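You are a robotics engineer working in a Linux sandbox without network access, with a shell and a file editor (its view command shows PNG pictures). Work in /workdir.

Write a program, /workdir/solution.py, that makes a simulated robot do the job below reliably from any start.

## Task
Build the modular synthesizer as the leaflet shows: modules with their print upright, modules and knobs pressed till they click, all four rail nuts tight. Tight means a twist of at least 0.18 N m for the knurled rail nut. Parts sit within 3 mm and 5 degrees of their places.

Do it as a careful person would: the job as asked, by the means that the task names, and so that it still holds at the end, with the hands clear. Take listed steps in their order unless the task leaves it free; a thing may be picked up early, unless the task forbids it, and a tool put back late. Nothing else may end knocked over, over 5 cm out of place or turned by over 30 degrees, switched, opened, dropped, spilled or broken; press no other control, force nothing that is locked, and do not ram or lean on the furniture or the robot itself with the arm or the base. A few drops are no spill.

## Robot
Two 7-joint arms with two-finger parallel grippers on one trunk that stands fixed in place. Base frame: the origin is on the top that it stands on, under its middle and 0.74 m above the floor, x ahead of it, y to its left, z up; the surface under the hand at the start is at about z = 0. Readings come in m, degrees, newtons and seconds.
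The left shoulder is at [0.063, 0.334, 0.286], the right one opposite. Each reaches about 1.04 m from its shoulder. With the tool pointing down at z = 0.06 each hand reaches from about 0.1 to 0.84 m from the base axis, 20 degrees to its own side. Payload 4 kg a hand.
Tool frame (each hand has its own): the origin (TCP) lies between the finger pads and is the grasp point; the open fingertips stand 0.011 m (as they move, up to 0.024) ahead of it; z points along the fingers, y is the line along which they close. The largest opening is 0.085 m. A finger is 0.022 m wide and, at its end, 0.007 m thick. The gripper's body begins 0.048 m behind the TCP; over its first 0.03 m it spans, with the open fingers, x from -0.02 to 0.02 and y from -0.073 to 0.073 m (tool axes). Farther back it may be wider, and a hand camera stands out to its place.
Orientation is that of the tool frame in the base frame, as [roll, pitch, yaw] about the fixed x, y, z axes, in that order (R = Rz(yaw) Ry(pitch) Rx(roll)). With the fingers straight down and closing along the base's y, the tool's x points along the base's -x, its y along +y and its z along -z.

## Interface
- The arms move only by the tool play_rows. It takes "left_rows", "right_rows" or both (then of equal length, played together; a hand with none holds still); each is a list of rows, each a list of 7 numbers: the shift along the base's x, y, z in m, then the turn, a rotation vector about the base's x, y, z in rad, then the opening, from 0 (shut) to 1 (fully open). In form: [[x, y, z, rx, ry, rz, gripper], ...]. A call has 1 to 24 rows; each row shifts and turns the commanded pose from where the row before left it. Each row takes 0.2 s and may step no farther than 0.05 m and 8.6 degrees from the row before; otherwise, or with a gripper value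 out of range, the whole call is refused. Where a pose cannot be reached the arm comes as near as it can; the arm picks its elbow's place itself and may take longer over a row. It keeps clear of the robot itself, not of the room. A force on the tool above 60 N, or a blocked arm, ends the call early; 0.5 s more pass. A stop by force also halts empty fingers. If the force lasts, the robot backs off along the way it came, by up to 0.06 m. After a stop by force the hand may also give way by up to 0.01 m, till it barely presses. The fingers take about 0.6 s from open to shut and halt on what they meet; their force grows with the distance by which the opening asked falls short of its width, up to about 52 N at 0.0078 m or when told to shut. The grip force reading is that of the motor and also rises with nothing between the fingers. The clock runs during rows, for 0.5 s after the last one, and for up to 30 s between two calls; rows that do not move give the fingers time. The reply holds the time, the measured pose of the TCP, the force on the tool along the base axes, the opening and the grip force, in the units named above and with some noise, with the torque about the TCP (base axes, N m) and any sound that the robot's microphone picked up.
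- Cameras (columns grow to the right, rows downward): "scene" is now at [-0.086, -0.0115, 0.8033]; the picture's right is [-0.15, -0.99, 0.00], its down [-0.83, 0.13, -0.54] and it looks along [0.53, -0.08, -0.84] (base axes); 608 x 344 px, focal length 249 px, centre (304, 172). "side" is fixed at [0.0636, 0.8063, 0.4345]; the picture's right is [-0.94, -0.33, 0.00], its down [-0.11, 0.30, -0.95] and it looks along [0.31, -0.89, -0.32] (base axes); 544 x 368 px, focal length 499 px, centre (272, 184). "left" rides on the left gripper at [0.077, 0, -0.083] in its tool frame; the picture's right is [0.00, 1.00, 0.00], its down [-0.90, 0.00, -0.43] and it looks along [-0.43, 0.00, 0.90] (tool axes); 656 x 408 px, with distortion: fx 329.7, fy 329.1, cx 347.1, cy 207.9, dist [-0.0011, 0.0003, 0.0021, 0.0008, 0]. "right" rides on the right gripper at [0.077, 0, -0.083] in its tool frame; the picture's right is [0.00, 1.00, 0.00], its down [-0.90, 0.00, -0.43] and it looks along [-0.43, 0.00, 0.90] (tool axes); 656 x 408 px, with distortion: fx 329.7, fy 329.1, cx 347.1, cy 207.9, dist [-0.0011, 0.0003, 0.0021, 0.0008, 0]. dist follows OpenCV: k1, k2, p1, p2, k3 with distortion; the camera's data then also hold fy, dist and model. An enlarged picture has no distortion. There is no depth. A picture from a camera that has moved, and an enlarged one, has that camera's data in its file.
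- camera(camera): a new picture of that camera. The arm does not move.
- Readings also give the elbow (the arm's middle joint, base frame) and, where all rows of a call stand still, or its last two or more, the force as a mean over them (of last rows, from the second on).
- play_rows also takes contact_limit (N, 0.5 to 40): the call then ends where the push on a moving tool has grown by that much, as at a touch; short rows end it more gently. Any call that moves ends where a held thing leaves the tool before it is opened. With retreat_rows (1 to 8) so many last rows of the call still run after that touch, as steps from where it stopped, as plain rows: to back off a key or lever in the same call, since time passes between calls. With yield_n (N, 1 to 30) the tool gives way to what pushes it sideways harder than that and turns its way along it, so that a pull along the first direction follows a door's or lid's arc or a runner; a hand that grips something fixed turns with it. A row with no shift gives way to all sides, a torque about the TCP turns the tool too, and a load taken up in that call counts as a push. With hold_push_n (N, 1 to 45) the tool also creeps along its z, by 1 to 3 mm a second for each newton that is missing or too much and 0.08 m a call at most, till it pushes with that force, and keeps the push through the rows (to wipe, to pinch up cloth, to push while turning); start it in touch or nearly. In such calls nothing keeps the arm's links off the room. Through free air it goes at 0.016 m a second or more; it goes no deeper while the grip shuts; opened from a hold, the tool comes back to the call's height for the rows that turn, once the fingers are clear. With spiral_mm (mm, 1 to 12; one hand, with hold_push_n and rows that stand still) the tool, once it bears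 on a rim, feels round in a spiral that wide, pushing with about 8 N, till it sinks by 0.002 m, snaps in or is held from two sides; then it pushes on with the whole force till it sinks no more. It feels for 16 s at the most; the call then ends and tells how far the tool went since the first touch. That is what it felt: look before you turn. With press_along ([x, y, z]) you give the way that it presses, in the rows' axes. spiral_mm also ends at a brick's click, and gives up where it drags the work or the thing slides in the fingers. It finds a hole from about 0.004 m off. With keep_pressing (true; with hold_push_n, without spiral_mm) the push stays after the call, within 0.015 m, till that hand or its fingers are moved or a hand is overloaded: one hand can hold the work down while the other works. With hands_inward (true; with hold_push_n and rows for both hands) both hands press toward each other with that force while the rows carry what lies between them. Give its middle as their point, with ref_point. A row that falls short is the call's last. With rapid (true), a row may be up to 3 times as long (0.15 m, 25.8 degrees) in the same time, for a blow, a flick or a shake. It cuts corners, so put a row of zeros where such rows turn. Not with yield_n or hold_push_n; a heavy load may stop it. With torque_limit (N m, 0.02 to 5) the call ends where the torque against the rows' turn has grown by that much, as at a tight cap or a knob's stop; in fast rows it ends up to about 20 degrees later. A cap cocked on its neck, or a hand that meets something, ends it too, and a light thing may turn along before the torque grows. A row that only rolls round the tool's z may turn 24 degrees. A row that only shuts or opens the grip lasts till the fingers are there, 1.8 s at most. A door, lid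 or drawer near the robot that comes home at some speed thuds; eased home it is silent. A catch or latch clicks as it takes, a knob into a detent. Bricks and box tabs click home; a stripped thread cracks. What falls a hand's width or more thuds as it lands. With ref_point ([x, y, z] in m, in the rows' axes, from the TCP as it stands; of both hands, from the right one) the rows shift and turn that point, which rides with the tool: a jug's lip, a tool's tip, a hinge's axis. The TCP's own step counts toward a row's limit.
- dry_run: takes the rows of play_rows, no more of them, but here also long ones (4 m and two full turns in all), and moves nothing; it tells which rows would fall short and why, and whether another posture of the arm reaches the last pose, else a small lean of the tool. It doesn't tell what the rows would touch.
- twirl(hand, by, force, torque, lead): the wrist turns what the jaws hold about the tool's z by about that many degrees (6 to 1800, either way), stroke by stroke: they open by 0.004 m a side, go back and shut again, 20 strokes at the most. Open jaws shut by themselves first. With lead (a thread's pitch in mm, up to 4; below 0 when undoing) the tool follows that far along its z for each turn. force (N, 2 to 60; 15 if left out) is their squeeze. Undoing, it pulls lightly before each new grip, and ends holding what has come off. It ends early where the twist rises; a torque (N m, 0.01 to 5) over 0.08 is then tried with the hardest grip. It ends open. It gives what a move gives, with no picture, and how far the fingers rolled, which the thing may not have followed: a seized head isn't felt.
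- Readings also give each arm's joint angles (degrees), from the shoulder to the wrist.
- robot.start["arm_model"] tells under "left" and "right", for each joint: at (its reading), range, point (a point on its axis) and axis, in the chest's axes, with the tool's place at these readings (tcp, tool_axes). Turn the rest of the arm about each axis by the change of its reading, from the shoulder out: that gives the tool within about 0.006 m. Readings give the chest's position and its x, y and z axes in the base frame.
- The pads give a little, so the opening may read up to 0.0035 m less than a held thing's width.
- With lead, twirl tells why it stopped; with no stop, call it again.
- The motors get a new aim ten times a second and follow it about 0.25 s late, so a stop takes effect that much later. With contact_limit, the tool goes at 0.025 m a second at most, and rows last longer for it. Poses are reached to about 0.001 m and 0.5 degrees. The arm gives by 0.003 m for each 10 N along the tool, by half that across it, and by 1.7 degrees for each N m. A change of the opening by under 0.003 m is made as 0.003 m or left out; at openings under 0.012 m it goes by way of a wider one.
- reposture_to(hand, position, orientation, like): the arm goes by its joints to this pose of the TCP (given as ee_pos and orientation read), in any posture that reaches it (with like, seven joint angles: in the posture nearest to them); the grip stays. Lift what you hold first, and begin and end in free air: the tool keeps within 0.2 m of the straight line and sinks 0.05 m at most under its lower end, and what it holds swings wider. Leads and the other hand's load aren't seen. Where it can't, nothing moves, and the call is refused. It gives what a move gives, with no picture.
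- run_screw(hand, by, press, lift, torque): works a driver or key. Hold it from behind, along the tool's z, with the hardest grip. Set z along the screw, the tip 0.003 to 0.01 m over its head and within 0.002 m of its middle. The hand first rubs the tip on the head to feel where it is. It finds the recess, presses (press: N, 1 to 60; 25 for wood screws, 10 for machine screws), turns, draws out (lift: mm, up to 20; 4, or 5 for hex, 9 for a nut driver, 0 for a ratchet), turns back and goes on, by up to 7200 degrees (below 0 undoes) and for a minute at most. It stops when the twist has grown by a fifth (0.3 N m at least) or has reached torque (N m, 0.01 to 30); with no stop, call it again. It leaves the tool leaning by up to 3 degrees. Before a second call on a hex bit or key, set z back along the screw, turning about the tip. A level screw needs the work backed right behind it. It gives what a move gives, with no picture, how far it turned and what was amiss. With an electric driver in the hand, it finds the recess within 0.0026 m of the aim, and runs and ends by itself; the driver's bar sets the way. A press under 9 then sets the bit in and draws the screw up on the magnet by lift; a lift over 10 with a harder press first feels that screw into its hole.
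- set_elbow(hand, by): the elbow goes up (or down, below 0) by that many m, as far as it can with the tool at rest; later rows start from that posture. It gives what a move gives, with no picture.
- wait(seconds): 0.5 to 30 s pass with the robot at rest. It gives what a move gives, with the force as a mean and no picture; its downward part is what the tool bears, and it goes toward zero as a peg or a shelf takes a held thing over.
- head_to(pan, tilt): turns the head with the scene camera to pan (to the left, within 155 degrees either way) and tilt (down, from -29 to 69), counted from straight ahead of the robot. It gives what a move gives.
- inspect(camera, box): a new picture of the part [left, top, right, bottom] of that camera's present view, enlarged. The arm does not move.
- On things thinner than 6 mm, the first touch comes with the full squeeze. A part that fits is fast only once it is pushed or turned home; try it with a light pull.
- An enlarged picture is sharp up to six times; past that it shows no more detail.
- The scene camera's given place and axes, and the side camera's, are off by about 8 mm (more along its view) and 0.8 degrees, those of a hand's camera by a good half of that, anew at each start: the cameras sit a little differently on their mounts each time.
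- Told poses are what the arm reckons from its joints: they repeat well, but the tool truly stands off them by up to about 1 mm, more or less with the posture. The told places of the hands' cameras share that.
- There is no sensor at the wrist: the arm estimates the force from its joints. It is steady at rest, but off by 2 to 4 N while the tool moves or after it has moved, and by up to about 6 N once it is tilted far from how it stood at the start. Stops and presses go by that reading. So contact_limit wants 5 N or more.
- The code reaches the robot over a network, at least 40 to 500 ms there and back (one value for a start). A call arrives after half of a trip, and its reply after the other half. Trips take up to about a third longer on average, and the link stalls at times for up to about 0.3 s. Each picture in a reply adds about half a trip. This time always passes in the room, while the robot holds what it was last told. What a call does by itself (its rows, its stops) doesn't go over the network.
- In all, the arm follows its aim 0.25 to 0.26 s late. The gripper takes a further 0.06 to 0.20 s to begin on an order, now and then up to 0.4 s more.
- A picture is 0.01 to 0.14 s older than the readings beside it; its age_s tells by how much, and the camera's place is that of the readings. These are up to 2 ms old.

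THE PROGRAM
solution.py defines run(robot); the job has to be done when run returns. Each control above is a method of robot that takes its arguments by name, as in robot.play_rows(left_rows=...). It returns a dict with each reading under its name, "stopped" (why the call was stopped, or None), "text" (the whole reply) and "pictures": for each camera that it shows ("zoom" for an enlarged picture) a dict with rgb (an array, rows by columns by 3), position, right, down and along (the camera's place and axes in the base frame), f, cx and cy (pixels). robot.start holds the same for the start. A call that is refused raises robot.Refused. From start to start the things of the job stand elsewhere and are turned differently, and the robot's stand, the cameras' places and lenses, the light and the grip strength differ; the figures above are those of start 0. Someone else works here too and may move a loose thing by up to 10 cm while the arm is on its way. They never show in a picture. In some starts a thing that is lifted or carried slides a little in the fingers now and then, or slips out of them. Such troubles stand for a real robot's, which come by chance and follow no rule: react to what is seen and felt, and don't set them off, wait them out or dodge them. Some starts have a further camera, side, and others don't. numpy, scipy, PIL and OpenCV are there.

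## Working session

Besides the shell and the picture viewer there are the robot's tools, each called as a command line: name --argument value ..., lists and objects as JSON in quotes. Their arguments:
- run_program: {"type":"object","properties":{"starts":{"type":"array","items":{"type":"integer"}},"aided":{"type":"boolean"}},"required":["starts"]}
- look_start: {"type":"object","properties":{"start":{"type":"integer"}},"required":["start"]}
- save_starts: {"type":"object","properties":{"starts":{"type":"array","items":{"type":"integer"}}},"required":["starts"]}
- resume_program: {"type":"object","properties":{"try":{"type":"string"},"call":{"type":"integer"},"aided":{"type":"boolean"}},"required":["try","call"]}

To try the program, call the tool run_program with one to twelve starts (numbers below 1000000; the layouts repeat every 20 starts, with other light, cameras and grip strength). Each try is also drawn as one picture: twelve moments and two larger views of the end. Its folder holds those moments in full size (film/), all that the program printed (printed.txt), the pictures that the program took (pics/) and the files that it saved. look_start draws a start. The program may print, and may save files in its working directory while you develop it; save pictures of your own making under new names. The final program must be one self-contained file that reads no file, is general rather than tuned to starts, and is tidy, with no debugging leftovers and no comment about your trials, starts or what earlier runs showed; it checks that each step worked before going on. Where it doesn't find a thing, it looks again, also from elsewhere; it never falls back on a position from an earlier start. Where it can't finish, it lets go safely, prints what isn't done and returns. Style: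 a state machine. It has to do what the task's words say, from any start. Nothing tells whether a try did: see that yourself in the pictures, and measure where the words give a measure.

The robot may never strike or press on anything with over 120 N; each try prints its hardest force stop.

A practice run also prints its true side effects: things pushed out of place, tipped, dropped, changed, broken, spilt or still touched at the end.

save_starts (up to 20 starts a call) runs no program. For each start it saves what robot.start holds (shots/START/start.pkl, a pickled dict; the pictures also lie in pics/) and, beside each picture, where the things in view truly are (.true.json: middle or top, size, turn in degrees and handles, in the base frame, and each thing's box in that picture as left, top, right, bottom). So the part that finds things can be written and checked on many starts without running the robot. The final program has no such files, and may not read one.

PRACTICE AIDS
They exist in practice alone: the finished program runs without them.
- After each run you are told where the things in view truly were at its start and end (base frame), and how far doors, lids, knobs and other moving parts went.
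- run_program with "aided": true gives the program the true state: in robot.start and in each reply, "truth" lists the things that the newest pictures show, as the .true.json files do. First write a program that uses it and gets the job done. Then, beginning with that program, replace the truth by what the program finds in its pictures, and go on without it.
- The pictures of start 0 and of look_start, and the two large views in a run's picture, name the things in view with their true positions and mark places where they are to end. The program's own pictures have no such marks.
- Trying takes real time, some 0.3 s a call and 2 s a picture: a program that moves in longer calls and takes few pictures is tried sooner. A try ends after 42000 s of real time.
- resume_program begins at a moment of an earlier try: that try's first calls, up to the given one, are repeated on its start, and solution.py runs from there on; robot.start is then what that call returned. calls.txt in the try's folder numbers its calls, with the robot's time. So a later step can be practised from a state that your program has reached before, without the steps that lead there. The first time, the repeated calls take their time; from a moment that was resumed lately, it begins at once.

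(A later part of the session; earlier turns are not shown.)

```bash
cd /workdir && cat src/c_parts.py
```

```text
# ---------------------------------------------------------------- the parts
# Each part's frame lies in the middle of its underside. For the case, the modules and the rails x runs
# along the row of modules; y points to the top of the print, and on a knob it is the pointer's way.

MAT_TOP = 0.011
CASE_RAIL_TOP, DECK, STUD_TOP = 0.0445, 0.0465, 0.070
STUD_X, STUD_Y = 0.141, 0.0606
PANEL_TOP, PANEL_HALF, HANDLE_TOP, SHAFT_LENGTH, KNOB_GAP = 0.028, 0.0642, 0.048, 0.013, 0.0014
GOLD, WOOD = np.array([0.7, 0.4, -0.6]), np.array([0.8, 0.0, -0.8])
GREY, METAL = (0.42, 0.42, 0.43), (0.85, 0.85, 0.85)
SLOT_EDGES = (np.cumsum([0, 12, 8, 11, 10, 9]) - 25) * 0.00508
SLOTS = (SLOT_EDGES[:-1] + SLOT_EDGES[1:]) / 2


class Hold:
    """A way to pinch a part at one of its points: `grip` is the tool's pose in the part's frame.

    The fingers close along `closing` and lean about it; the point lies `depth` behind their tips and
    `across` from their middle. Only a straight hold is used to fit a part.
    """

    def __init__(self, point, closing, width, room, depth, lean=0.0, across=0.0, cost=0.0, straight=True):
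        ahead = turn(closing, lean) @ -Z
        side = np.cross(closing, ahead)
        self.point, self.width, self.opening, self.cost = np.array(point, float), width, width + room, cost
        self.straight = straight and lean == 0
        self.grip = frame(np.array([side, closing, ahead]).T,
                          self.point + ahead * (depth - fingertip(width)) - side * across)


class Part:
    """What all parts have in common."""

    symmetry = (0,)
    settles = 0
    lying_height = None
    swing = 0
    count = 1

    def shape(self, spacing=0.008):
        return np.vstack([block.surface(spacing) for block in self.blocks])

    def refine(self, view, pose, blockers=(), reach=0.006):
        """The pose in one more picture, where it is nearly known."""
        pose = search_pose([view], self.edges, pose, reach, self.swing, blockers)
        pivot = frame(None, apply(pose, self.middle))
        return fit_about([view], self.edges, pose, pivot, (0.003, 0.003, 0.001, 1, 1, 1 + self.swing), blockers,
                         (0.002, 0.001, 0.0006))


class Module(Part):
    """A panel with a handle, jacks and shafts, on a dark body."""

    middle = np.array([0, 0, PANEL_TOP])
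    reach, swing, distance = 0.075, 3, 0.27

    def __init__(self, name, slot, colour, shafts):
        self.name, self.slot, self.colour = f"{name} module", slot, colour
        self.half = (SLOT_EDGES[slot + 1] - SLOT_EDGES[slot]) / 2 - 0.0002
        self.shafts = (0.036, -0.036)[:shafts]
        rows = (0.0115,) if shafts == 2 else (0.0115, -0.028, -0.043)
        self.jacks = [(x, y) for x in (-0.01, 0.01) for y in rows]
        self.blocks = [centred_box(self.half - 0.003, 0.05, 0, PANEL_TOP - 0.002),
                       centred_box(self.half, PANEL_HALF, PANEL_TOP - 0.002, PANEL_TOP),
                       centred_box(0.011, 0.00375, PANEL_TOP, HANDLE_TOP)]
        self.blocks += [Drum(0.003, PANEL_TOP, PANEL_TOP + SHAFT_LENGTH, flat(0, y)) for y in self.shafts]

    def edges(self, eye):
        edges = rectangle(-self.half, self.half, -PANEL_HALF, PANEL_HALF, PANEL_TOP, ANY, 0.004)
        for x, y in self.jacks:
            edges += circle(x, y, PANEL_TOP + 0.0015, 0.0017, DARK, 12) + circle(x, y, PANEL_TOP + 0.001, 0.004, ANY, 10)
        return edges[~self.blocks[2].hides(eye, edges.points)]

    def holds(self, pose):
        point = (0, 0, PANEL_TOP + 0.013)
        return [Hold(point, sign * axis, width, 0.014, 0.008 - abs(lean) / 8000, lean, 0, cost, straight=cost == 0)
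                for axis, width, cost in ((Y, 0.0075, 0), (X, 0.022, 1.5)) for sign in (1, -1)
                for lean in (0, -10, 10, -20, 20, -30, 30)]

    def likeness(self, rgb):
        tint = np.float32(self.colour) - np.float32(np.mean(self.colour))
        return rgb @ tint / (rgb.max(axis=2) + 0.15) if np.ptp(tint) > 0.2 else rgb.min(axis=2)

    def has_colour(self, view, pose):
        panel = apply(pose, [(x, y, PANEL_TOP) for x in (-0.015, 0.015) for y in (-0.055, -0.02, 0.022, 0.055)])
        seen = view.sees(panel)
        if seen.mean() < 0.6:
            return False
        colour = np.median(view.colours(panel[seen]), axis=0)
        return self is min(MODULES, key=lambda module: angle_between(module.colour, colour))

    def sightings(self, view, centre, radius, floor=MAT_TOP):
        patches = [(-self.half - 0.012, self.half + 0.012, -0.076, 0.076, 0.0),
                   (-self.half, self.half, -PANEL_HALF, PANEL_HALF, 1.0)]
        found = match_patches(view, self.likeness(view.rgb), patches, floor + PANEL_TOP, centre, radius, 0.004,
                              range(0, 180, 6))
        found = [(score, flat(x, y, floor, yaw)) for score, x, y, yaw in found if score > 0.62]
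        return [(score, pose) for score, pose in found if self.has_colour(view, pose)]

    def measure(self, views, guess, blockers=(), floors=()):
        fits = []
        for half_turn in (0, 180):
            pose = search_pose(views[:1], self.edges, guess @ flat(0, 0, 0, half_turn), 0.012, 8, blockers, 0.012)
            fits.append(fit_pose(views, self.edges, pose, (0.01, 0.01, 0.01, 15, 15, 6), blockers,
                                 (0.006, 0.004, 0.002, 0.001, 0.0006)))
        return max(fits, key=lambda fit: fit.share)


MODULES = [Module("oscillator", 0, (0.78, 0.2, 0.16), 2), Module("wobbler", 1, (0.88, 0.72, 0.16), 1),
           Module("filter", 2, (0.2, 0.36, 0.72), 2), Module("envelope", 3, (0.17, 0.55, 0.27), 2),
           Module("output", 4, (0.88, 0.86, 0.8), 1)]


class Rail(Part):
    """A bright bar with a hole near each end."""

    name = "clamp rail"
    half_length, half_width, height = 0.151, 0.0076, 0.011
    middle = np.array([0, 0, height])
    reach, swing, distance = 0.155, 1, 0.3
    symmetry, count = (0, 180), 2
    blocks = [centred_box(half_length, half_width, 0, height)]

    def edges(self, eye):
        edges = Edges()
        for side in (-1, 1):
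            x, y = side * self.half_length, side * self.half_width
            flank_shows, end_shows = side * eye[1] > self.half_width, side * eye[0] > self.half_length
            edges += line((-x, y, self.height), (x, y, self.height), side * Y, ANY if flank_shows else BRIGHT, 0.005)
            edges += line((x, -y, self.height), (x, y, self.height), side * X, ANY if end_shows else BRIGHT, 0.002)
            edges += circle(side * STUD_X, 0, self.height, 0.00395, ANY, 24)
        return edges

    def holds(self, pose):
        """Best held where one hole lies under the camera."""
        holds = [Hold((x, 0, self.height / 2), sign * Y, 2 * self.half_width, 0.011, 0.0035)
                 for x in (-0.074, -0.024, 0.024, 0.074) for sign in (1, -1)]
        for hold in holds:
            hold.straight = hold.point @ hold.grip[:3, 0] > 0.07
            hold.cost = 0 if hold.straight else 10 * abs(hold.point[0])
        return holds

    def sightings(self, view, centre, radius, floor=MAT_TOP):
        patches = [(-0.163, 0.163, -0.019, 0.019, 0.0),
                   (-self.half_length, self.half_length, -self.half_width, self.half_width, 1.0)]
        found = match_patches(view, view.rgb.min(axis=2), patches, floor + self.height, centre, radius, 0.004,
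                              range(0, 180, 2), 4)
        return [(score, flat(x, y, floor, yaw)) for score, x, y, yaw in found if score > 0.65]

    def measure(self, views, guess, blockers=(), floors=()):
        pose = search_pose(views[:1], self.edges, guess, 0.012, 3, blockers, 0.012)
        return fit_pose(views, self.edges, pose, (0.01, 0.01, 0.01, 2, 5, 3), blockers, (0.004, 0.002, 0.001, 0.0006))


def directions(count):
    """Unit vectors spread evenly over the sphere, straight up among them."""
    z = np.linspace(1, -1, count)
    around = np.arange(count) * np.pi * (3 - np.sqrt(5))
    return np.stack([np.sqrt(1 - z * z) * np.cos(around), np.sqrt(1 - z * z) * np.sin(around), z], axis=1)


def about_axis(axis):
    """A rotation whose z is that axis; its x is level."""
    x = unit(np.cross(axis, Z)) if np.hypot(*axis[:2]) > 1e-6 else X
    return np.array([x, np.cross(axis, x), axis]).T


class RoundPart(Part):
    """A small turned part, made of drums (radius, bottom, top), with circles on its end faces."""

    reach, distance = 0.018, 0.22
    symmetry = tuple(range(0, 360, 10))

    def __init__(self, drums, faces, tint):
        self.drums, self.faces, self.tint = drums, faces, tint
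        self.blocks = [Drum(*drum) for drum in drums]
        self.height = drums[-1][2]
        self.middle = np.array([0, 0, self.height / 2])

    def edges(self, eye):
        edges = Edges()
        for radius, bottom, top in self.drums:
            if np.hypot(*eye[:2]) > radius:
                for side in (-1, 1):
                    outward = turn(Z, heading(eye) + side * np.degrees(np.arccos(radius / np.hypot(*eye[:2]))))[:, 0]
                    edges += line(radius * outward + bottom * Z, radius * outward + top * Z, outward, self.tint, 0.0015)
            for z, facing in ((bottom, -1), (top, 1)):
                rim = circle(0, 0, z, radius, self.tint, 32)
                near = np.sum((eye - rim.points) * rim.outward, axis=1) > 0
                rim.outward = rim.outward + facing * Z
                edges += rim[~near if (eye[2] - z) * facing > 0 else near]
        sight = edges.points[:, None] + unit(eye - edges.points)[:, None] * np.linspace(-0.024, 0.024, 25)[:, None]
        edges = edges[np.all([block.distance(sight).min(axis=1) > -0.0003 for block in self.blocks], axis=0)]
        for radius, z, facing, tint, count in self.faces:
            if unit(eye - z * Z)[2] * facing > 0.15:
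                edges += circle(0, 0, z, radius, tint, count)
        return edges

    def holds(self, pose):
        point, room = self.pinch_height * Z, 0.009
        if tilt_of(pose) < 4 or tilt_of(pose) > 176:
            closings, step, offsets = circle(0, 0, 0, 1, ANY, 36).points, 12, (0,)
        else:
            level = pose[:3, :3].T @ unit(np.cross(pose[:3, 2], Z))
            closings, step, offsets = (level, -level), 6, (0, -0.003, 0.003, -0.006, 0.006)
        holds = []
        for closing, lean in itertools.product(closings, range(-180, 180, step)):
            ahead = pose[:3, :3] @ turn(closing, lean) @ -Z
            if angle_between(ahead, -Z) < (38 if len(offsets) == 1 else 62):
                depths = (self.pinch_depth, 0.005, 0.0035)
                holds += [Hold(point, closing, self.width, room, depth, lean, across, 120 * abs(across) + 1.5 * rank,
                               straight=abs(across) < 0.004 and rank < 2)
                          for rank, depth in enumerate(depths) for across in offsets]
        return holds

    def outline(self, view, pose, origin, zoom, size):
        """A small picture of the part's shape, with its middle at the origin."""
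        image = np.zeros((size, size), np.float32)
        for radius, bottom, top, value in self.shades(view, pose):
            points = np.vstack([circle(0, 0, z, radius, ANY, 20).points for z in (bottom, top)])
            pixels = (view.project(apply(pose, points)) - origin) * zoom + (size - 1) / 2
            cv2.fillConvexPoly(image, cv2.convexHull(np.int32(pixels * 16)), value, cv2.LINE_8, 4)
        return cv2.GaussianBlur(image, (0, 0), 0.7)

    def shades(self, view, pose):
        return [(*drum, 1.0) for drum in self.drums]

    def guesses(self, views, middle, height, rises, axes, count):
        """The poses near a place whose shape is most like what the pictures show."""
        cell, half, margin = 0.001, 20, 24
        ticks = np.arange(-16, 17) * cell
        sight = (middle - views[0].eye) / (middle - views[0].eye)[2]
        middle = middle + sight * (height - middle[2])
        square = np.stack(np.meshgrid(ticks, ticks, 0), axis=-1).reshape(-1, 3)
        places = np.vstack([middle + sight * rise + square for rise in rises])
        crops = []
        for view in views:
            origin, zoom = view.project(middle), 1 / (cell * view.scale(middle))
            steps = np.arange(-half - margin, half + margin + 1) / zoom
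            likeness = cv2.GaussianBlur(self.likeness(view.rgb), (0, 0), 0.5 / zoom)
            crop = view.sample(origin + np.stack(np.meshgrid(steps, steps), axis=-1), likeness)
            index = np.clip(np.rint((view.project(places) - origin) * zoom).astype(int) + margin, 0, 2 * margin)
            crops.append((view, origin, zoom, crop, index))
        ranked = []
        for axis in axes:
            pose = frame(about_axis(axis), middle - axis * self.height / 2)
            scores = np.mean([cv2.matchTemplate(crop, self.outline(view, pose, origin, zoom, 2 * half + 1),
                                                cv2.TM_CCOEFF_NORMED)[index[:, 1], index[:, 0]]
                              for view, origin, zoom, crop, index in crops], axis=0)
            ranked.append((scores.max(), shifted(pose, places[np.argmax(scores)] - middle)))
        best = []
        for score, pose in sorted(ranked, key=lambda entry: -entry[0]):
            if len(best) < count and all(angle_between(pose[:3, 2], other[:3, 2]) > 20 for _, other in best):
                best.append((score, pose))
        return best

    def measure(self, views, guess, blockers=(), floors=(0.0, MAT_TOP)):
        """Tries the part standing and lying on each floor, and leaning anyhow."""
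        middle = apply(guess, self.middle)
        rises = sorted(np.arange(-6, 7) * 0.002, key=abs)
        ways = [((middle[2], rises, directions(200), 6), (0.003, 0.003, 0.003, 12, 12, 0), 0.0)]
        for floor in floors:
            ways.append(((floor + self.height / 2, [0], [Z], 1), (0.002, 0.002, 0.001, 1.5, 1.5, 0), 0.15))
            ways.append(((floor + self.lying_height, [0], circle(0, 0, 0, 1, ANY, 48).points, 8),
                         (0.002, 0.001, 0.002, 2, 8, 0), 0.08))
        fits = []
        for search, slack, favour in ways:
            for score, pose in self.guesses(views, middle, *search):
                fit = fit_pose(views, self.edges, pose, slack, blockers, (0.003, 0.002, 0.001, 0.0006))
                fits.append((fit.share + score + favour, fit))
        return max(fits, key=lambda entry: entry[0])[1]


def spots(view, feature, z, centre, radius, inner, outer, least):
    """Places at height z where a feature is greater in a small disc than in nearly all of a ring round it."""
    cell = 0.001
    steps = np.arange(-int(radius / cell), int(radius / cell) + 1) * cell
    x, y = np.meshgrid(steps + centre[0], steps + centre[1])
    grid = np.stack([x, y, 0 * x + z], axis=-1)
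    blur = max(0.5 * cell * view.scale((*centre, z)), 0.3)
    image = view.sample(view.project(grid), cv2.GaussianBlur(feature, (0, 0), blur))
    u, v = np.meshgrid(*[np.arange(-int(outer[1] / cell), int(outer[1] / cell) + 1) * cell] * 2)
    distance, sector = np.hypot(u, v), np.floor(np.arctan2(v, u) / (np.pi / 4)) % 8
    masks = [distance <= inner] + [(distance >= outer[0]) & (distance <= outer[1]) & (sector == k) for k in range(8)]
    disc, *ring = [cv2.filter2D(image, -1, np.float32(mask / mask.sum())) for mask in masks]
    scores = ndimage.uniform_filter(disc - np.sort(ring, axis=0)[-2], 3)
    peaks = (scores == ndimage.maximum_filter(scores, 21)) & (scores > least)
    return [(float(score), place) for score, place in zip(scores[peaks], grid[peaks])
            if view.sees(place + circle(0, 0, 0, outer[0], ANY, 8).points).all()]


class Nut(RoundPart):
    """An orange knurled wheel on a collar."""

    name = "rail nut"
    count, settles, lying_height = 4, 18, 0.0127
    width, pinch_height, pinch_depth = 0.0256, 0.01, 0.007

    def __init__(self):
        super().__init__([(0.0066, 0, 0.0047), (0.01265, 0.0047, 0.015)],
                         [(0.0032, 0.015, 1, DARK, 20), (0.0032, 0, -1, DARK, 12), (0.0066, 0, -1, ANY, 20)],
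                         np.array([0.3, -0.3, -0.9]))

    def edges(self, eye):
        edges = super().edges(eye)
        edges.tint[edges.points[:, 2] > self.height - 1e-6] = ANY
        return edges

    @staticmethod
    def likeness(rgb):
        red, green, blue = np.moveaxis(rgb, 2, 0)
        measures = ((red - 2 * blue) / (red + 0.03) - 0.15) / 0.4, (0.8 - green / (red + 0.01)) / 0.1, \
            ((green - blue) / (red + 0.03) - 0.08) / 0.1
        return np.prod(np.clip(measures, 0, 1), axis=0)

    def sightings(self, view, centre, radius, floor=MAT_TOP):
        found = spots(view, self.likeness(view.rgb), floor + 0.009, centre, radius, 0.008, (0.02, 0.024), 0.45)
        return [(score, flat(*(place - self.middle))) for score, place in found]


class Knob(RoundPart):
    """A black ribbed knob with a cream cap, on which a pale line is the pointer."""

    name = "knob"
    count, settles, lying_height = 8, 27, 0.0095
    width, pinch_height, pinch_depth = 0.0194, 0.0115, 0.007
    cap = 0.0069

    def __init__(self):
        super().__init__([(0.0103, 0, 0.003), (0.0095, 0.003, 0.0147), (0.0089, 0.0147, 0.0163)],
                         [(self.cap, 0.017, 1, BRIGHT, 36), (0.0031, 0, -1, DARK, 16)], DARK)
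        self.height, self.middle = 0.017, np.array([0, 0, 0.0085])

    @staticmethod
    def likeness(rgb):
        return -np.log(np.maximum(rgb[..., 0] - 0.5 * rgb[..., 2], 0) + 0.06)

    def shades(self, view, pose):
        shades = super().shades(view, pose)
        if (view.eye - apply(pose, self.height * Z)) @ pose[:3, 2] > 0:
            shades.append((self.cap, self.height, self.height, 0.4 - 0.9 * max(pose[2, 2], 0)))
        return shades

    def sightings(self, view, centre, radius, floor=MAT_TOP):
        light = np.log(view.rgb.max(axis=2) + 0.04)
        size = int(0.05 * view.scale((*centre, floor))) | 1
        around = cv2.medianBlur(np.uint8(view.rgb.max(axis=2) * 255), min(size, 151)).astype(np.float32) / 255
        dark = np.clip((np.log(around + 0.04) - light - 0.3) / 0.5, 0, 1)
        caps = spots(view, light, floor + 0.014, centre, radius, 0.0045, (0.0076, 0.0096), 0.5)
        blots = spots(view, dark, floor + 0.006, centre, radius, 0.011, (0.017, 0.021), 0.2)
        found = [(0.85 * score, flat(*(place - self.middle))) for score, place in blots if score > 0.45]
        for score, place in caps:
            blot = max([0] + [s for s, p in blots if np.hypot(*(p - place)[:2]) < 0.014])
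            found.append((0.45 + 0.2 * score + 0.5 * blot, flat(*(place - self.height * Z))))
        return found

    def turned_to_pointer(self, view, pose):
        """The pose with y along the pointer, or None where the picture does not show it."""
        angles = np.radians(np.arange(0, 360, 2))
        ring = np.stack([-np.sin(angles), np.cos(angles), 0 * angles], axis=1)
        points = apply(pose, np.linspace(0.0025, 0.0058, 10)[:, None, None] * ring + self.height * Z)
        if unit(view.eye - pose[:3, 3]) @ pose[:3, 2] < 0.5:
            return None
        blue = view.colours(points)[..., 2]
        blue = ndimage.gaussian_filter1d(blue - ndimage.median_filter(blue, (1, 35), mode="wrap"), 2.5, axis=1, mode="wrap")
        profile = np.percentile(blue, 35, axis=0)
        best = int(np.argmax(profile))
        rest = np.roll(profile, -best)[15:-15]
        if profile[best] < max(0.006, 2.5 * rest.max()):
            return None
        near = np.arange(-6, 7)
        weights = np.maximum(profile[(best + near) % len(profile)] - profile[best] / 3, 0)
        return pose @ flat(0, 0, 0, 2 * (best + near @ weights / weights.sum()))


RAIL, NUT, KNOB = Rail(), Nut(), Knob()


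class Place:
    """Where a part belongs, in the case's frame."""

    def __init__(self, part, pose, label):
        self.part, self.pose, self.label, self.filled = part, pose, label, False


class Case:
    """The case with the parts that are fitted so far. Its places are listed in the leaflet's order."""

    half_length, half_width = 0.166, 0.072

    def __init__(self):
        self.pose = np.eye(4)
        seat = DECK - PANEL_TOP
        self.places = [Place(module, flat(SLOTS[module.slot], 0, seat), module.name) for module in MODULES]
        sides = ((-1, "lower"), (1, "upper"))
        self.places += [Place(RAIL, flat(0, side * STUD_Y, DECK), f"{name} rail") for side, name in sides]
        self.places += [Place(NUT, flat(end * STUD_X, side * STUD_Y, DECK + RAIL.height), f"{name} {hand} rail nut")
                        for side, name in sides for end, hand in ((-1, "left"), (1, "right"))]
        self.places += [Place(KNOB, flat(SLOTS[module.slot], y, DECK + KNOB_GAP),
                              f"{'upper' if y > 0 else 'lower'} knob of the {module.name}")
                        for module in MODULES for y in module.shafts]
        self.own_blocks = [centred_box(0.0012, 0.052, 0, 0.0424, x) for x in SLOT_EDGES[1:-1]]
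        self.own_edges = Edges()
        for side in (-1, 1):
            self.own_blocks += [centred_box(0.127, 0.0083, 0, CASE_RAIL_TOP, y=side * STUD_Y),
                                centred_box(0.0127, 0.069, 0, DECK, x=side * 0.1398),
                                centred_box(0.0066, self.half_width, 0, 0.0457, x=side * 0.1594)]
            self.own_blocks += [Drum(0.003, DECK, STUD_TOP, flat(side * STUD_X, y)) for y in (-STUD_Y, STUD_Y)]
            inner, outer = sorted((side * 0.0522, side * 0.0691))
            self.own_edges += rectangle(-0.1271, 0.1271, inner, outer, CASE_RAIL_TOP, BRIGHT, 0.005)
            self.own_edges += line((side * 0.1525, -0.055, 0.0457), (side * 0.1525, 0.055, 0.0457), -side * X, WOOD, 0.005)
            for x in SLOT_EDGES[1:-1] + side * 0.0018:
                self.own_edges += line((x, -0.05, 0.0424), (x, 0.05, 0.0424), side * X, BRIGHT, 0.008)
            for x in SLOTS + side * 0.0032:
                self.own_edges += line((x, -0.028, 0.0182), (x, 0.028, 0.0182), side * X, GOLD, 0.008)

    def open_places(self, part=None):
        return [place for place in self.places if not place.filled and part in (None, place.part)]

    def fitted_blocks(self):
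        return [block.moved(place.pose) for place in self.places if place.filled for block in place.part.blocks]

    def blocks(self):
        """All of its blocks, in the base frame."""
        body = centred_box(self.half_length, self.half_width, 0, 0.0424)
        return [block.moved(self.pose) for block in [body] + self.own_blocks + self.fitted_blocks()]

    def edges(self, eye):
        edges = self.own_edges
        for place in self.places[:len(MODULES)]:
            if place.filled:
                edges += place.part.edges(apply(inverse(place.pose), eye)).moved(place.pose)
        for block in self.fitted_blocks():
            edges = edges[~block.hides(eye, edges.points)]
        return edges

    def patches(self):
        """The case from above, as coloured rectangles (x0, x1, y0, y1, colour)."""
        patches = [(-0.174, 0.174, -0.08, 0.08, GREY), (-0.166, 0.166, -0.072, 0.072, (0.7, 0.42, 0.22)),
                   (-0.153, 0.153, -0.072, 0.072, (0.22, 0.21, 0.22)), (-0.127, 0.127, -0.069, 0.069, METAL),
                   (-0.127, 0.127, -0.052, 0.052, (0.08, 0.15, 0.1))]
        patches += [(x - 0.002, x + 0.002, -0.052, 0.052, (0.5, 0.5, 0.5)) for x in SLOT_EDGES[1:-1]]
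        for place in self.places:
            x, y = place.pose[:2, 3]
            if place.filled and place.part in MODULES:
                patches.append((x - place.part.half, x + place.part.half, -PANEL_HALF, PANEL_HALF, place.part.colour))
            elif place.filled and place.part is RAIL:
                patches.append((-RAIL.half_length, RAIL.half_length, y - RAIL.half_width, y + RAIL.half_width, METAL))
        return patches

    def spot(self, view, centre, radius, cell=0.004):
        """Its rough pose in a picture, both ways round."""
        found = match_patches(view, view.rgb, self.patches(), MAT_TOP + CASE_RAIL_TOP, centre, radius, cell,
                              range(0, 360, 4), 1)
        return [flat(x, y, MAT_TOP, yaw + half_turn) for _, x, y, yaw in found for half_turn in (0, 180)]

    def refine(self, view, pose, blockers=(), reach=0.005, swing=0.7):
        pose = search_pose([view], self.edges, pose, reach, swing, blockers)
        return fit_pose([view], self.edges, pose, (0.003, 0.003, 0.001, 0.15, 0.15, 1), blockers)
```

```bash
cd /workdir && cat src/d_hand.py src/e_bench.py
```

```text
# ---------------------------------------------------------------- the robot

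FULL_OPENING = 0.085
STRAIGHT_DOWN = np.diag([-1.0, 1.0, -1.0])
NOMINAL_MOUNT = frame(np.array([[0, -0.90283, -0.43], [1, 0, 0], [0, -0.43, 0.90283]]), (0.0769, 0, -0.083))
UPPER_ARM, FOREARM, WRIST_TO_TCP = 0.421, 0.314, 0.31


class Trouble(Exception):
    """A step did not work out."""


def pointing(yaw, lean=0.0):
    """The tool pointing down, turned by yaw; a lean above zero raises the camera's side."""
    return turn(Z, yaw) @ STRAIGHT_DOWN @ turn(Y, lean)


def tool_yaw(pose):
    x, y, z, w = Rotation.from_matrix(pose[:3, :3] @ STRAIGHT_DOWN).as_quat()
    return float(np.degrees(2 * np.arctan2(z, w)))


def camera_pose(picture):
    axes = np.array([picture["right"], picture["down"], picture["along"]], float).T
    return frame(Rotation.from_matrix(axes).as_matrix(), picture["position"])


def fingertip(width):
    """How far the fingertips stand ahead of the TCP at that opening."""
    return np.sqrt(0.0571 ** 2 - (width / 2 - 0.0049) ** 2) - 0.0327


def finger_blocks(width, margin=0.0):
    """Pads, finger bodies and their links, in the tool's frame."""
    tip, half = fingertip(width), width / 2
    blocks = []
    for side in (-1, 1):
        for x, inner, outer, back, front in ((0.011, 0, 0.007, 0.04, 0), (0.011, 0.002, 0.017, 0.04, 0.008),
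                                             (0.02, 0.002, 0.033, 0.09, 0.04)):
            blocks.append(Box((-x - margin, side * (half + inner - margin), tip - back),
                              (x + margin, side * (half + outer + margin), tip - front + margin)))
    return blocks


@functools.lru_cache(maxsize=None)
def tool_shape(opening, width):
    """Points on the fingers, the gripper's body, the camera and the wrist, while it opens or shuts."""
    reach = fingertip(width) - fingertip(opening)
    pads, backs, links = (finger_blocks(opening)[k::3] for k in range(3))
    points = [block.surface(spacing) + reach * Z for blocks, spacing in ((pads, 0.0045), (backs, 0.008), (links, 0.012))
              for block in blocks]
    points += [Box((-0.022, -0.07, -0.08), (0.022, 0.07, -0.048)).surface(0.012),
               Box((-0.04, -0.06, -0.15), (0.04, 0.06, -0.078)).surface(0.02),
               Box((-0.066, -0.019, -0.036), (0.066, 0.019, 0.005), NOMINAL_MOUNT).surface(0.014)]
    points += [Drum(0.05, z - 0.06, z).surface(0) for z in (-0.15, -0.23, -0.3)]
    return np.vstack(points)


def sweep(start, end, spin, fractions):
    """Poses on the way between two, turning by spin about the upright."""
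    rest = Rotation.from_matrix(turn(Z, -spin) @ end[:3, :3] @ start[:3, :3].T).as_rotvec()
    return [frame(turn(Z, spin * t) @ Rotation.from_rotvec(rest * t).as_matrix() @ start[:3, :3],
                  start[:3, 3] + t * (end[:3, 3] - start[:3, 3])) for t in fractions]


class Rig:
    """The robot with its latest readings."""

    def __init__(self, robot):
        self.robot = robot
        self.readings = dict(robot.start)
        self.left, self.right = Hand(self, "left", 1), Hand(self, "right", -1)
        self.hands = (self.left, self.right)
        self.working = None

    def call(self, control, **arguments):
        try:
            reply = getattr(self.robot, control)(**arguments)
        except self.robot.Refused as refusal:
            raise Trouble(f"{control} was refused: {refusal}") from refusal
        if "left_ee_pos" in reply:
            self.readings = reply
        return reply

    def other(self, hand):
        return self.right if hand is self.left else self.left

    def scene(self):
        picture = self.call("camera", camera="scene")["pictures"]["scene"]
        return View(picture, camera_pose(picture))


class Hand:
    """One arm with its gripper and camera."""

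    def __init__(self, rig, name, side):
        self.rig, self.name, self.side = rig, name, side
        start = rig.robot.start
        chest = frame(np.array(start["chest axes"], float).T, start["chest position"])
        first, second = np.array(start["arm_model"][name]["point"][:2], float)
        self.shoulder = apply(chest, (first[0], first[1], second[2]))
        self.lens = start["pictures"][name]
        self.bias = np.asarray(self.lens["position"]) - (self.pose @ NOMINAL_MOUNT)[:3, 3]
        self.mount = NOMINAL_MOUNT
        self.opening = FULL_OPENING
        self.rest = frame(pointing(180 + 40 * side), (0.3, 0.52 * side, 0.28))

    def reading(self, name):
        return np.array(self.rig.readings[f"{self.name}_{name}"], float)

    @property
    def pose(self):
        rotation = Rotation.from_euler("xyz", self.reading("orientation"), degrees=True).as_matrix()
        return frame(rotation, self.reading("ee_pos"))

    @property
    def width(self):
        return float(self.reading("gripper_width"))

    # what the arm can reach

    def wrist_turn(self, pose):
        """About how far the last joint stands from the middle of its range."""
        wrist = pose[:3, 3] - WRIST_TO_TCP * pose[:3, 2]
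        return wrap(tool_yaw(pose) - heading(wrist - self.shoulder) - 180)

    def ease(self, pose):
        """How far the pose lies within the arm's limits: 1 is comfortable, below 0 is out of reach."""
        way = pose[:3, 3] - WRIST_TO_TCP * pose[:3, 2] - self.shoulder
        span = np.linalg.norm(way)
        if not 0.25 < span < 0.722:
            return -1.0
        ahead = (span ** 2 + UPPER_ARM ** 2 - FOREARM ** 2) / (2 * span)
        elbow = unit(way) * ahead + unit(Z - unit(way) * unit(way)[2]) * np.sqrt(UPPER_ARM ** 2 - ahead ** 2)
        bend = angle_between(way - elbow, pose[:3, 2])
        return min(1.0, (span - 0.25) / 0.04, (0.722 - span) / 0.04, (114 - bend) / 12, (bend - 12) / 12,
                   (np.hypot(*way[:2]) - 0.1) / 0.06, (168 - abs(self.wrist_turn(pose))) / 20)

    def legs(self, poses):
        """(start, end, spin) for each stretch of a way, turning so that the last joint stays in its range."""
        start = self.pose
        joint = -self.side * self.reading("joint angles")[6]
        wrist = joint + wrap(self.wrist_turn(start) - joint)
        legs = []
        for end in poses:
            spin = wrap(tool_yaw(end) - tool_yaw(start))
            target = self.wrist_turn(end)
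            if abs(spin) < 20 and np.linalg.norm(end[:2, 3] - start[:2, 3]) < 0.03:
                wrist += wrap(target - wrist)
            else:
                swing = wrap(tool_yaw(end) - target - tool_yaw(start) + wrist)
                spin, wrist = swing + target - wrist, target
            legs.append((start, end, spin))
            start = end
        return legs

    def rows(self, poses):
        rows, last = [], self.pose
        for pose in poses:
            rotation = Rotation.from_matrix(pose[:3, :3] @ last[:3, :3].T).as_rotvec()
            rows.append([float(v) for v in (*(pose[:3, 3] - last[:3, 3]), *rotation, self.opening / FULL_OPENING)])
            last = pose
        return rows

    def can_follow(self, poses):
        points = []
        for start, end, spin in self.legs(poses):
            count = int(abs(spin) // 100) + 1
            points += sweep(start, end, spin, np.arange(1, count + 1) / count)
        try:
            reply = self.rig.call("dry_run", **{f"{self.name}_rows": self.rows(points[:24])})
        except Trouble:
            return False
        return "would fall short" not in reply["text"]

    # moves

    def play(self, rows, **options):
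        """Plays any number of rows; gives the last reply, with the texts of all."""
        text = ""
        for first in range(0, len(rows), 24):
            reply = self.rig.call("play_rows", **{f"{self.name}_rows": rows[first:first + 24]}, **options)
            text += reply["text"] + "\n"
            if reply["stopped"]:
                break
        return dict(reply, text=text)

    def still(self, count):
        return [[0.0] * 6 + [self.opening / FULL_OPENING] for _ in range(count)]

    def steps(self, poses, step):
        points = []
        for start, end, spin in self.legs(poses):
            tilt = np.degrees(Rotation.from_matrix(turn(Z, -spin) @ end[:3, :3] @ start[:3, :3].T).magnitude())
            count = int(max(np.linalg.norm(end[:3, 3] - start[:3, 3]) / step, (abs(spin) + tilt) / 8.2)) + 1
            points += sweep(start, end, spin, np.arange(1, count + 1) / count)
        return points

    def follow(self, poses, step=0.04, rest=2, **options):
        return self.play(self.rows(self.steps(poses, step)) + self.still(rest), **options)

    def move(self, poses, step=0.04, rest=2):
        """Goes through free air, and checks that the hand arrived."""
        reply = self.follow(poses, step, rest)
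        if reply["stopped"]:
            raise Trouble(f"the {self.name} hand was stopped: {reply['stopped']}")
        miss = inverse(poses[-1]) @ self.pose
        if np.linalg.norm(miss[:3, 3]) > 0.006 or Rotation.from_matrix(miss[:3, :3]).magnitude() > np.radians(3):
            raise Trouble(f"the {self.name} hand fell short")

    def settle(self, pose, tolerance=0.0004, angle=0.25):
        """Corrects in small steps what the joints' friction leaves over."""
        for _ in range(4):
            miss = inverse(pose) @ self.pose
            if np.linalg.norm(miss[:3, 3]) < tolerance and np.degrees(Rotation.from_matrix(miss[:3, :3]).magnitude()) < angle:
                return
            self.move(sweep(self.pose, pose, 0, [0.6]), 0.01, 3)

    def shift(self, way, step=0.03, rest=1, **options):
        """Moves straight on from the last aim, without any correction."""
        count = int(np.linalg.norm(way) / step) + 1
        row = [float(v) for v in np.asarray(way) / count] + self.still(1)[0][3:]
        return self.play([row] * count + self.still(rest), **options)

    def push(self, force, way, rows=5, **options):
        return self.play(self.still(rows), hold_push_n=force, press_along=[float(v) for v in way], **options)

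    def set_opening(self, width):
        self.opening = float(np.clip(width, 0, FULL_OPENING))
        return self.play(self.still(3))

    # the camera

    def camera_at(self, point, distance, rotation, pixel=(0.5, 0.45)):
        """The tool's pose that shows a point at that share of the picture's width and height."""
        lens = View(self.lens, frame(rotation) @ self.mount)
        ray = lens.ray(np.array(pixel) * [lens.width, lens.height])
        return frame(rotation, np.asarray(point) - distance * ray - lens.eye)

    def look(self, points=None, margin=0.0):
        """A picture, enlarged so that it just shows these points with a margin around them."""
        lens = View(self.lens, self.pose @ self.mount)
        size = np.array([lens.width, lens.height], float)
        middle, share = size / 2, 0.985
        if points is not None:
            points = np.reshape(points, (-1, 3))
            pixels = np.clip(lens.project(points), 0, size)
            pad = margin * lens.scale(points.mean(axis=0))
            low, high = pixels.min(axis=0) - pad, pixels.max(axis=0) + pad
            middle, share = (low + high) / 2, float(np.clip(((high - low) / size).max(), 1 / 6, share))
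        half = size * share / 2
        middle = np.clip(middle, half, size - half)
        box = [float(v) for v in (*(middle - half), *(middle + half))]
        picture = self.rig.call("inspect", camera=self.name, box=box)["pictures"]["zoom"]
        tool = shifted(camera_pose(picture), -self.bias) @ inverse(NOMINAL_MOUNT)
        view = View(picture, tool @ self.mount, [b.moved(tool) for b in finger_blocks(self.width, 0.0015)])
        view.tool = tool
        return view



# ---------------------------------------------------------------- what stands on the table

MAT_HALF, MAT_GREY = (0.18, 0.45), (0.1768, 0.4465)
CLOTH_HEIGHT, LEAFLET_HEIGHT = 0.11, 0.32


class Relief:
    """A map of the height of things, to keep the tool clear of them."""

    CELL, CORNER, SHAPE = 0.002, np.array([-0.3, -1.2]), (650, 1200)

    def __init__(self, blocks=(), ground=None):
        height = np.zeros(self.SHAPE, np.float32)
        for corners in sorted((block.surface(1.0) for block in blocks), key=lambda points: points[:, 2].max()):
            cells = np.rint((corners[:, :2] - self.CORNER) / self.CELL).astype(np.int32)
            cv2.fillConvexPoly(height, cv2.convexHull(cells[:, ::-1]), float(corners[:, 2].max()))
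        self.maps = {0: height if ground is None else np.maximum(height, ground)}

    @classmethod
    def cells(cls):
        return cls.CORNER + np.stack(np.indices(cls.SHAPE), axis=-1) * cls.CELL

    def height(self, points, margin=0):
        """The greatest height within so many cells of each point."""
        if margin not in self.maps:
            disc = cv2.getStructuringElement(cv2.MORPH_ELLIPSE, (2 * margin + 1,) * 2)
            self.maps[margin] = cv2.dilate(self.maps[0], disc)
        index = np.clip(np.rint((points[..., :2] - self.CORNER) / self.CELL).astype(int), 0, np.array(self.SHAPE) - 1)
        return self.maps[margin][index[..., 0], index[..., 1]]

    def gap(self, points, margin=0):
        return float(np.min(points[..., 2] - self.height(points, margin)))

    def hides(self, eye, points, margin=0):
        line_of_sight = points[..., None, :] + (eye - points)[..., None, :] * np.linspace(0, 0.9, 90)[:, None]
        return np.any(self.height(line_of_sight, margin) > line_of_sight[..., 2] + 0.002, axis=-1)


class Thing:
    """A loose part; the score tells how sure its sighting is."""

    def __init__(self, part, pose, score):
        self.part, self.pose, self.score = part, pose, score
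        self.failures = 0
        self.symmetry = part.symmetry

    @property
    def middle(self):
        return apply(self.pose, self.part.middle)

    def blocks(self):
        return [block.moved(self.pose) for block in self.part.blocks]

    def covers(self, point):
        return min(block.distance(point) for block in self.blocks()) < 0.004


def mat_edges(eye):
    return rectangle(-MAT_GREY[0], MAT_GREY[0], -MAT_GREY[1], MAT_GREY[1], 0, -WOOD, 0.008)


def cloth_mask(view):
    """Above zero where a picture shows the blue-green cloth, below zero where it shows something else."""
    red, green, blue = np.moveaxis(cv2.GaussianBlur(view.rgb, (0, 0), 1), 2, 0)
    cloth = (np.minimum(green, blue) - red > 0.12 * green + 0.01) & (np.abs(green - blue) < 0.3 * np.maximum(green, blue))
    cloth = cv2.morphologyEx(np.uint8(cloth), cv2.MORPH_OPEN, np.ones((5, 5), np.uint8))
    return np.float32(cv2.morphologyEx(cloth, cv2.MORPH_CLOSE, np.ones((21, 21), np.uint8))) - 0.5


class Bench:
    """What is known of the table: the mat, the case, the loose parts and what else is in the way."""

    def __init__(self, shoulders):
        self.case = Case()
        self.mat = np.eye(4)
        self.loose = []
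        self.mistaken = []
        self.columns = [Drum(0.055, 0, 0.35, flat(x, y)) for x, y in [(0, 0)] + [s[:2] for s in shoulders]]
        self.ground = None

    def place_mat(self, pose, views=()):
        """Sets the mat, with the leaflet that leans behind it and the cloth that the pictures show beside it."""
        self.mat = pose
        cells = Relief.cells()
        local = apply(inverse(pose), np.dstack([cells, 0 * cells[..., 0]]))
        behind = local[..., 0] - MAT_HALF[0] - 0.016
        leaflet = np.clip(behind / np.tan(np.radians(20)), 0, LEAFLET_HEIGHT) * (np.abs(local[..., 1]) < 0.28) * (behind < 0.25)
        on_mat = np.all(np.abs(local[..., :2]) < MAT_HALF, axis=-1)
        cloth = self.carve(cells[::2, ::2], views) * (np.abs(local[::2, ::2, 1]) > MAT_HALF[1])
        self.ground = np.float32(np.maximum.reduce([leaflet, on_mat * MAT_TOP, cloth.repeat(2, axis=0).repeat(2, axis=1)]))

    @staticmethod
    def carve(cells, views):
        """The height up to which every picture of a place shows cloth there."""
        height = np.zeros(cells.shape[:2])
        masks = [cloth_mask(view) for view in views]
        for z in np.arange(0.01, CLOTH_HEIGHT + 0.001, 0.01) if views else ():
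            points = np.dstack([cells, np.full(cells.shape[:2], z)])
            votes = np.array([view.sample(view.project(points), mask) for view, mask in zip(views, masks)])
            maybe = votes.max(axis=0) > 0
            votes = votes[:, maybe] * np.array([view.sees(points[maybe]) for view in views])
            maybe[maybe] = (votes.max(axis=0) > 0) & (votes.min(axis=0) >= 0)
            height[ndimage.binary_opening(maybe, iterations=3)] = z
        return height

    def fit_mat(self, views):
        blockers = self.case.blocks()
        pose = search_pose(views, mat_edges, self.mat, 0.13, 0, blockers)
        pose = search_pose(views, mat_edges, pose, 0.012, 2, blockers)
        fit = fit_pose(views, mat_edges, pose, (0.005, 0.005, 0, 0, 0, 1), blockers, (0.005, 0.003))
        if fit.share < 0.25:
            raise Trouble("the mat's edges were not seen")
        self.place_mat(fit.pose, views)

    def relief(self, without=None, least_reach=0.0):
        blocks = self.columns + self.case.blocks()
        for thing in self.loose:
            if thing is not without and thing.part.reach > least_reach:
                blocks += thing.blocks()
        return Relief(blocks, self.ground)

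    def over_case(self, point, margin=0.0):
        x, y, _ = np.abs(apply(inverse(self.case.pose), point))
        return x < self.case.half_length + margin and y < self.case.half_width + margin

    def floors(self, point):
        """The heights on which a part near that point may rest."""
        inside = np.min(MAT_HALF - np.abs(apply(inverse(self.mat), point)[:2]))
        floors = [z for z, there in ((0.0, inside < 0.02), (MAT_TOP, inside > -0.02)) if there]
        if self.over_case(point, 0.01):
            floors = floors * (not self.over_case(point, -0.015)) + [MAT_TOP + DECK]
        return floors

    def things(self, part):
        return [thing for thing in self.loose if thing.part is part]

    def blockers(self, without=None):
        return self.case.blocks() + [b for thing in self.loose if thing is not without for b in thing.blocks()]

    def take_in(self, view):
        """Brings the loose parts up to date with a picture."""
        centre = view.on_plane(np.array([view.width, view.height]) / 2, MAT_TOP)[:2]
        radius = min(1.1 * (view.eye[2] - MAT_TOP), 0.42)
        parts = list(dict.fromkeys(place.part for place in self.case.open_places()))
        for part in parts:
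            screen = self.relief(least_reach=part.reach * 1.001 if part.reach < 0.05 else 1.0)
            found = []
            for score, pose in part.sightings(view, centre, radius):
                middle = apply(pose, part.middle)
                floor = self.floors(middle)[0] if len(self.floors(middle)) == 1 else MAT_TOP
                if floor < MAT_TOP:
                    pose = shifted(pose, (middle - view.eye) * (floor - MAT_TOP) / (middle - view.eye)[2])
                if not screen.hides(view.eye, apply(pose, part.middle), 1):
                    found.append(Thing(part, pose, score))
            self.merge(part, found, lambda point: view.sees(point + circle(0, 0, 0, 0.03, ANY, 8).points).all()
                       and not screen.hides(view.eye, point, 4))

    def merge(self, part, found, in_sight):
        """Matches sightings with known things, and keeps as many as may be there."""
        unseen, seen = self.things(part), []
        for new in sorted(found, key=lambda thing: -thing.score):
            if any(other.covers(new.middle) for other in seen + self.mistaken if other.part is part):
                continue
            if part is KNOB and any(nut.covers(new.middle) for nut in self.things(NUT)):
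                continue
            old = next((thing for thing in unseen if thing.covers(new.middle)), None)
            if old is None:
                self.loose.append(new)
            else:
                unseen.remove(old)
                if old.score <= 1.5 and new.score > 0.9 * old.score:
                    old.pose = new.pose
                old.score = max(old.score, new.score)
            seen.append(old or new)
        for thing in unseen:
            if in_sight(thing.middle):
                thing.score = min(thing.score, 1.0) * 0.6
        room = len(self.case.open_places(part)) + (part.reach < 0.05)
        for thing in sorted(self.things(part), key=lambda thing: -thing.score)[room:]:
            self.loose.remove(thing)
```

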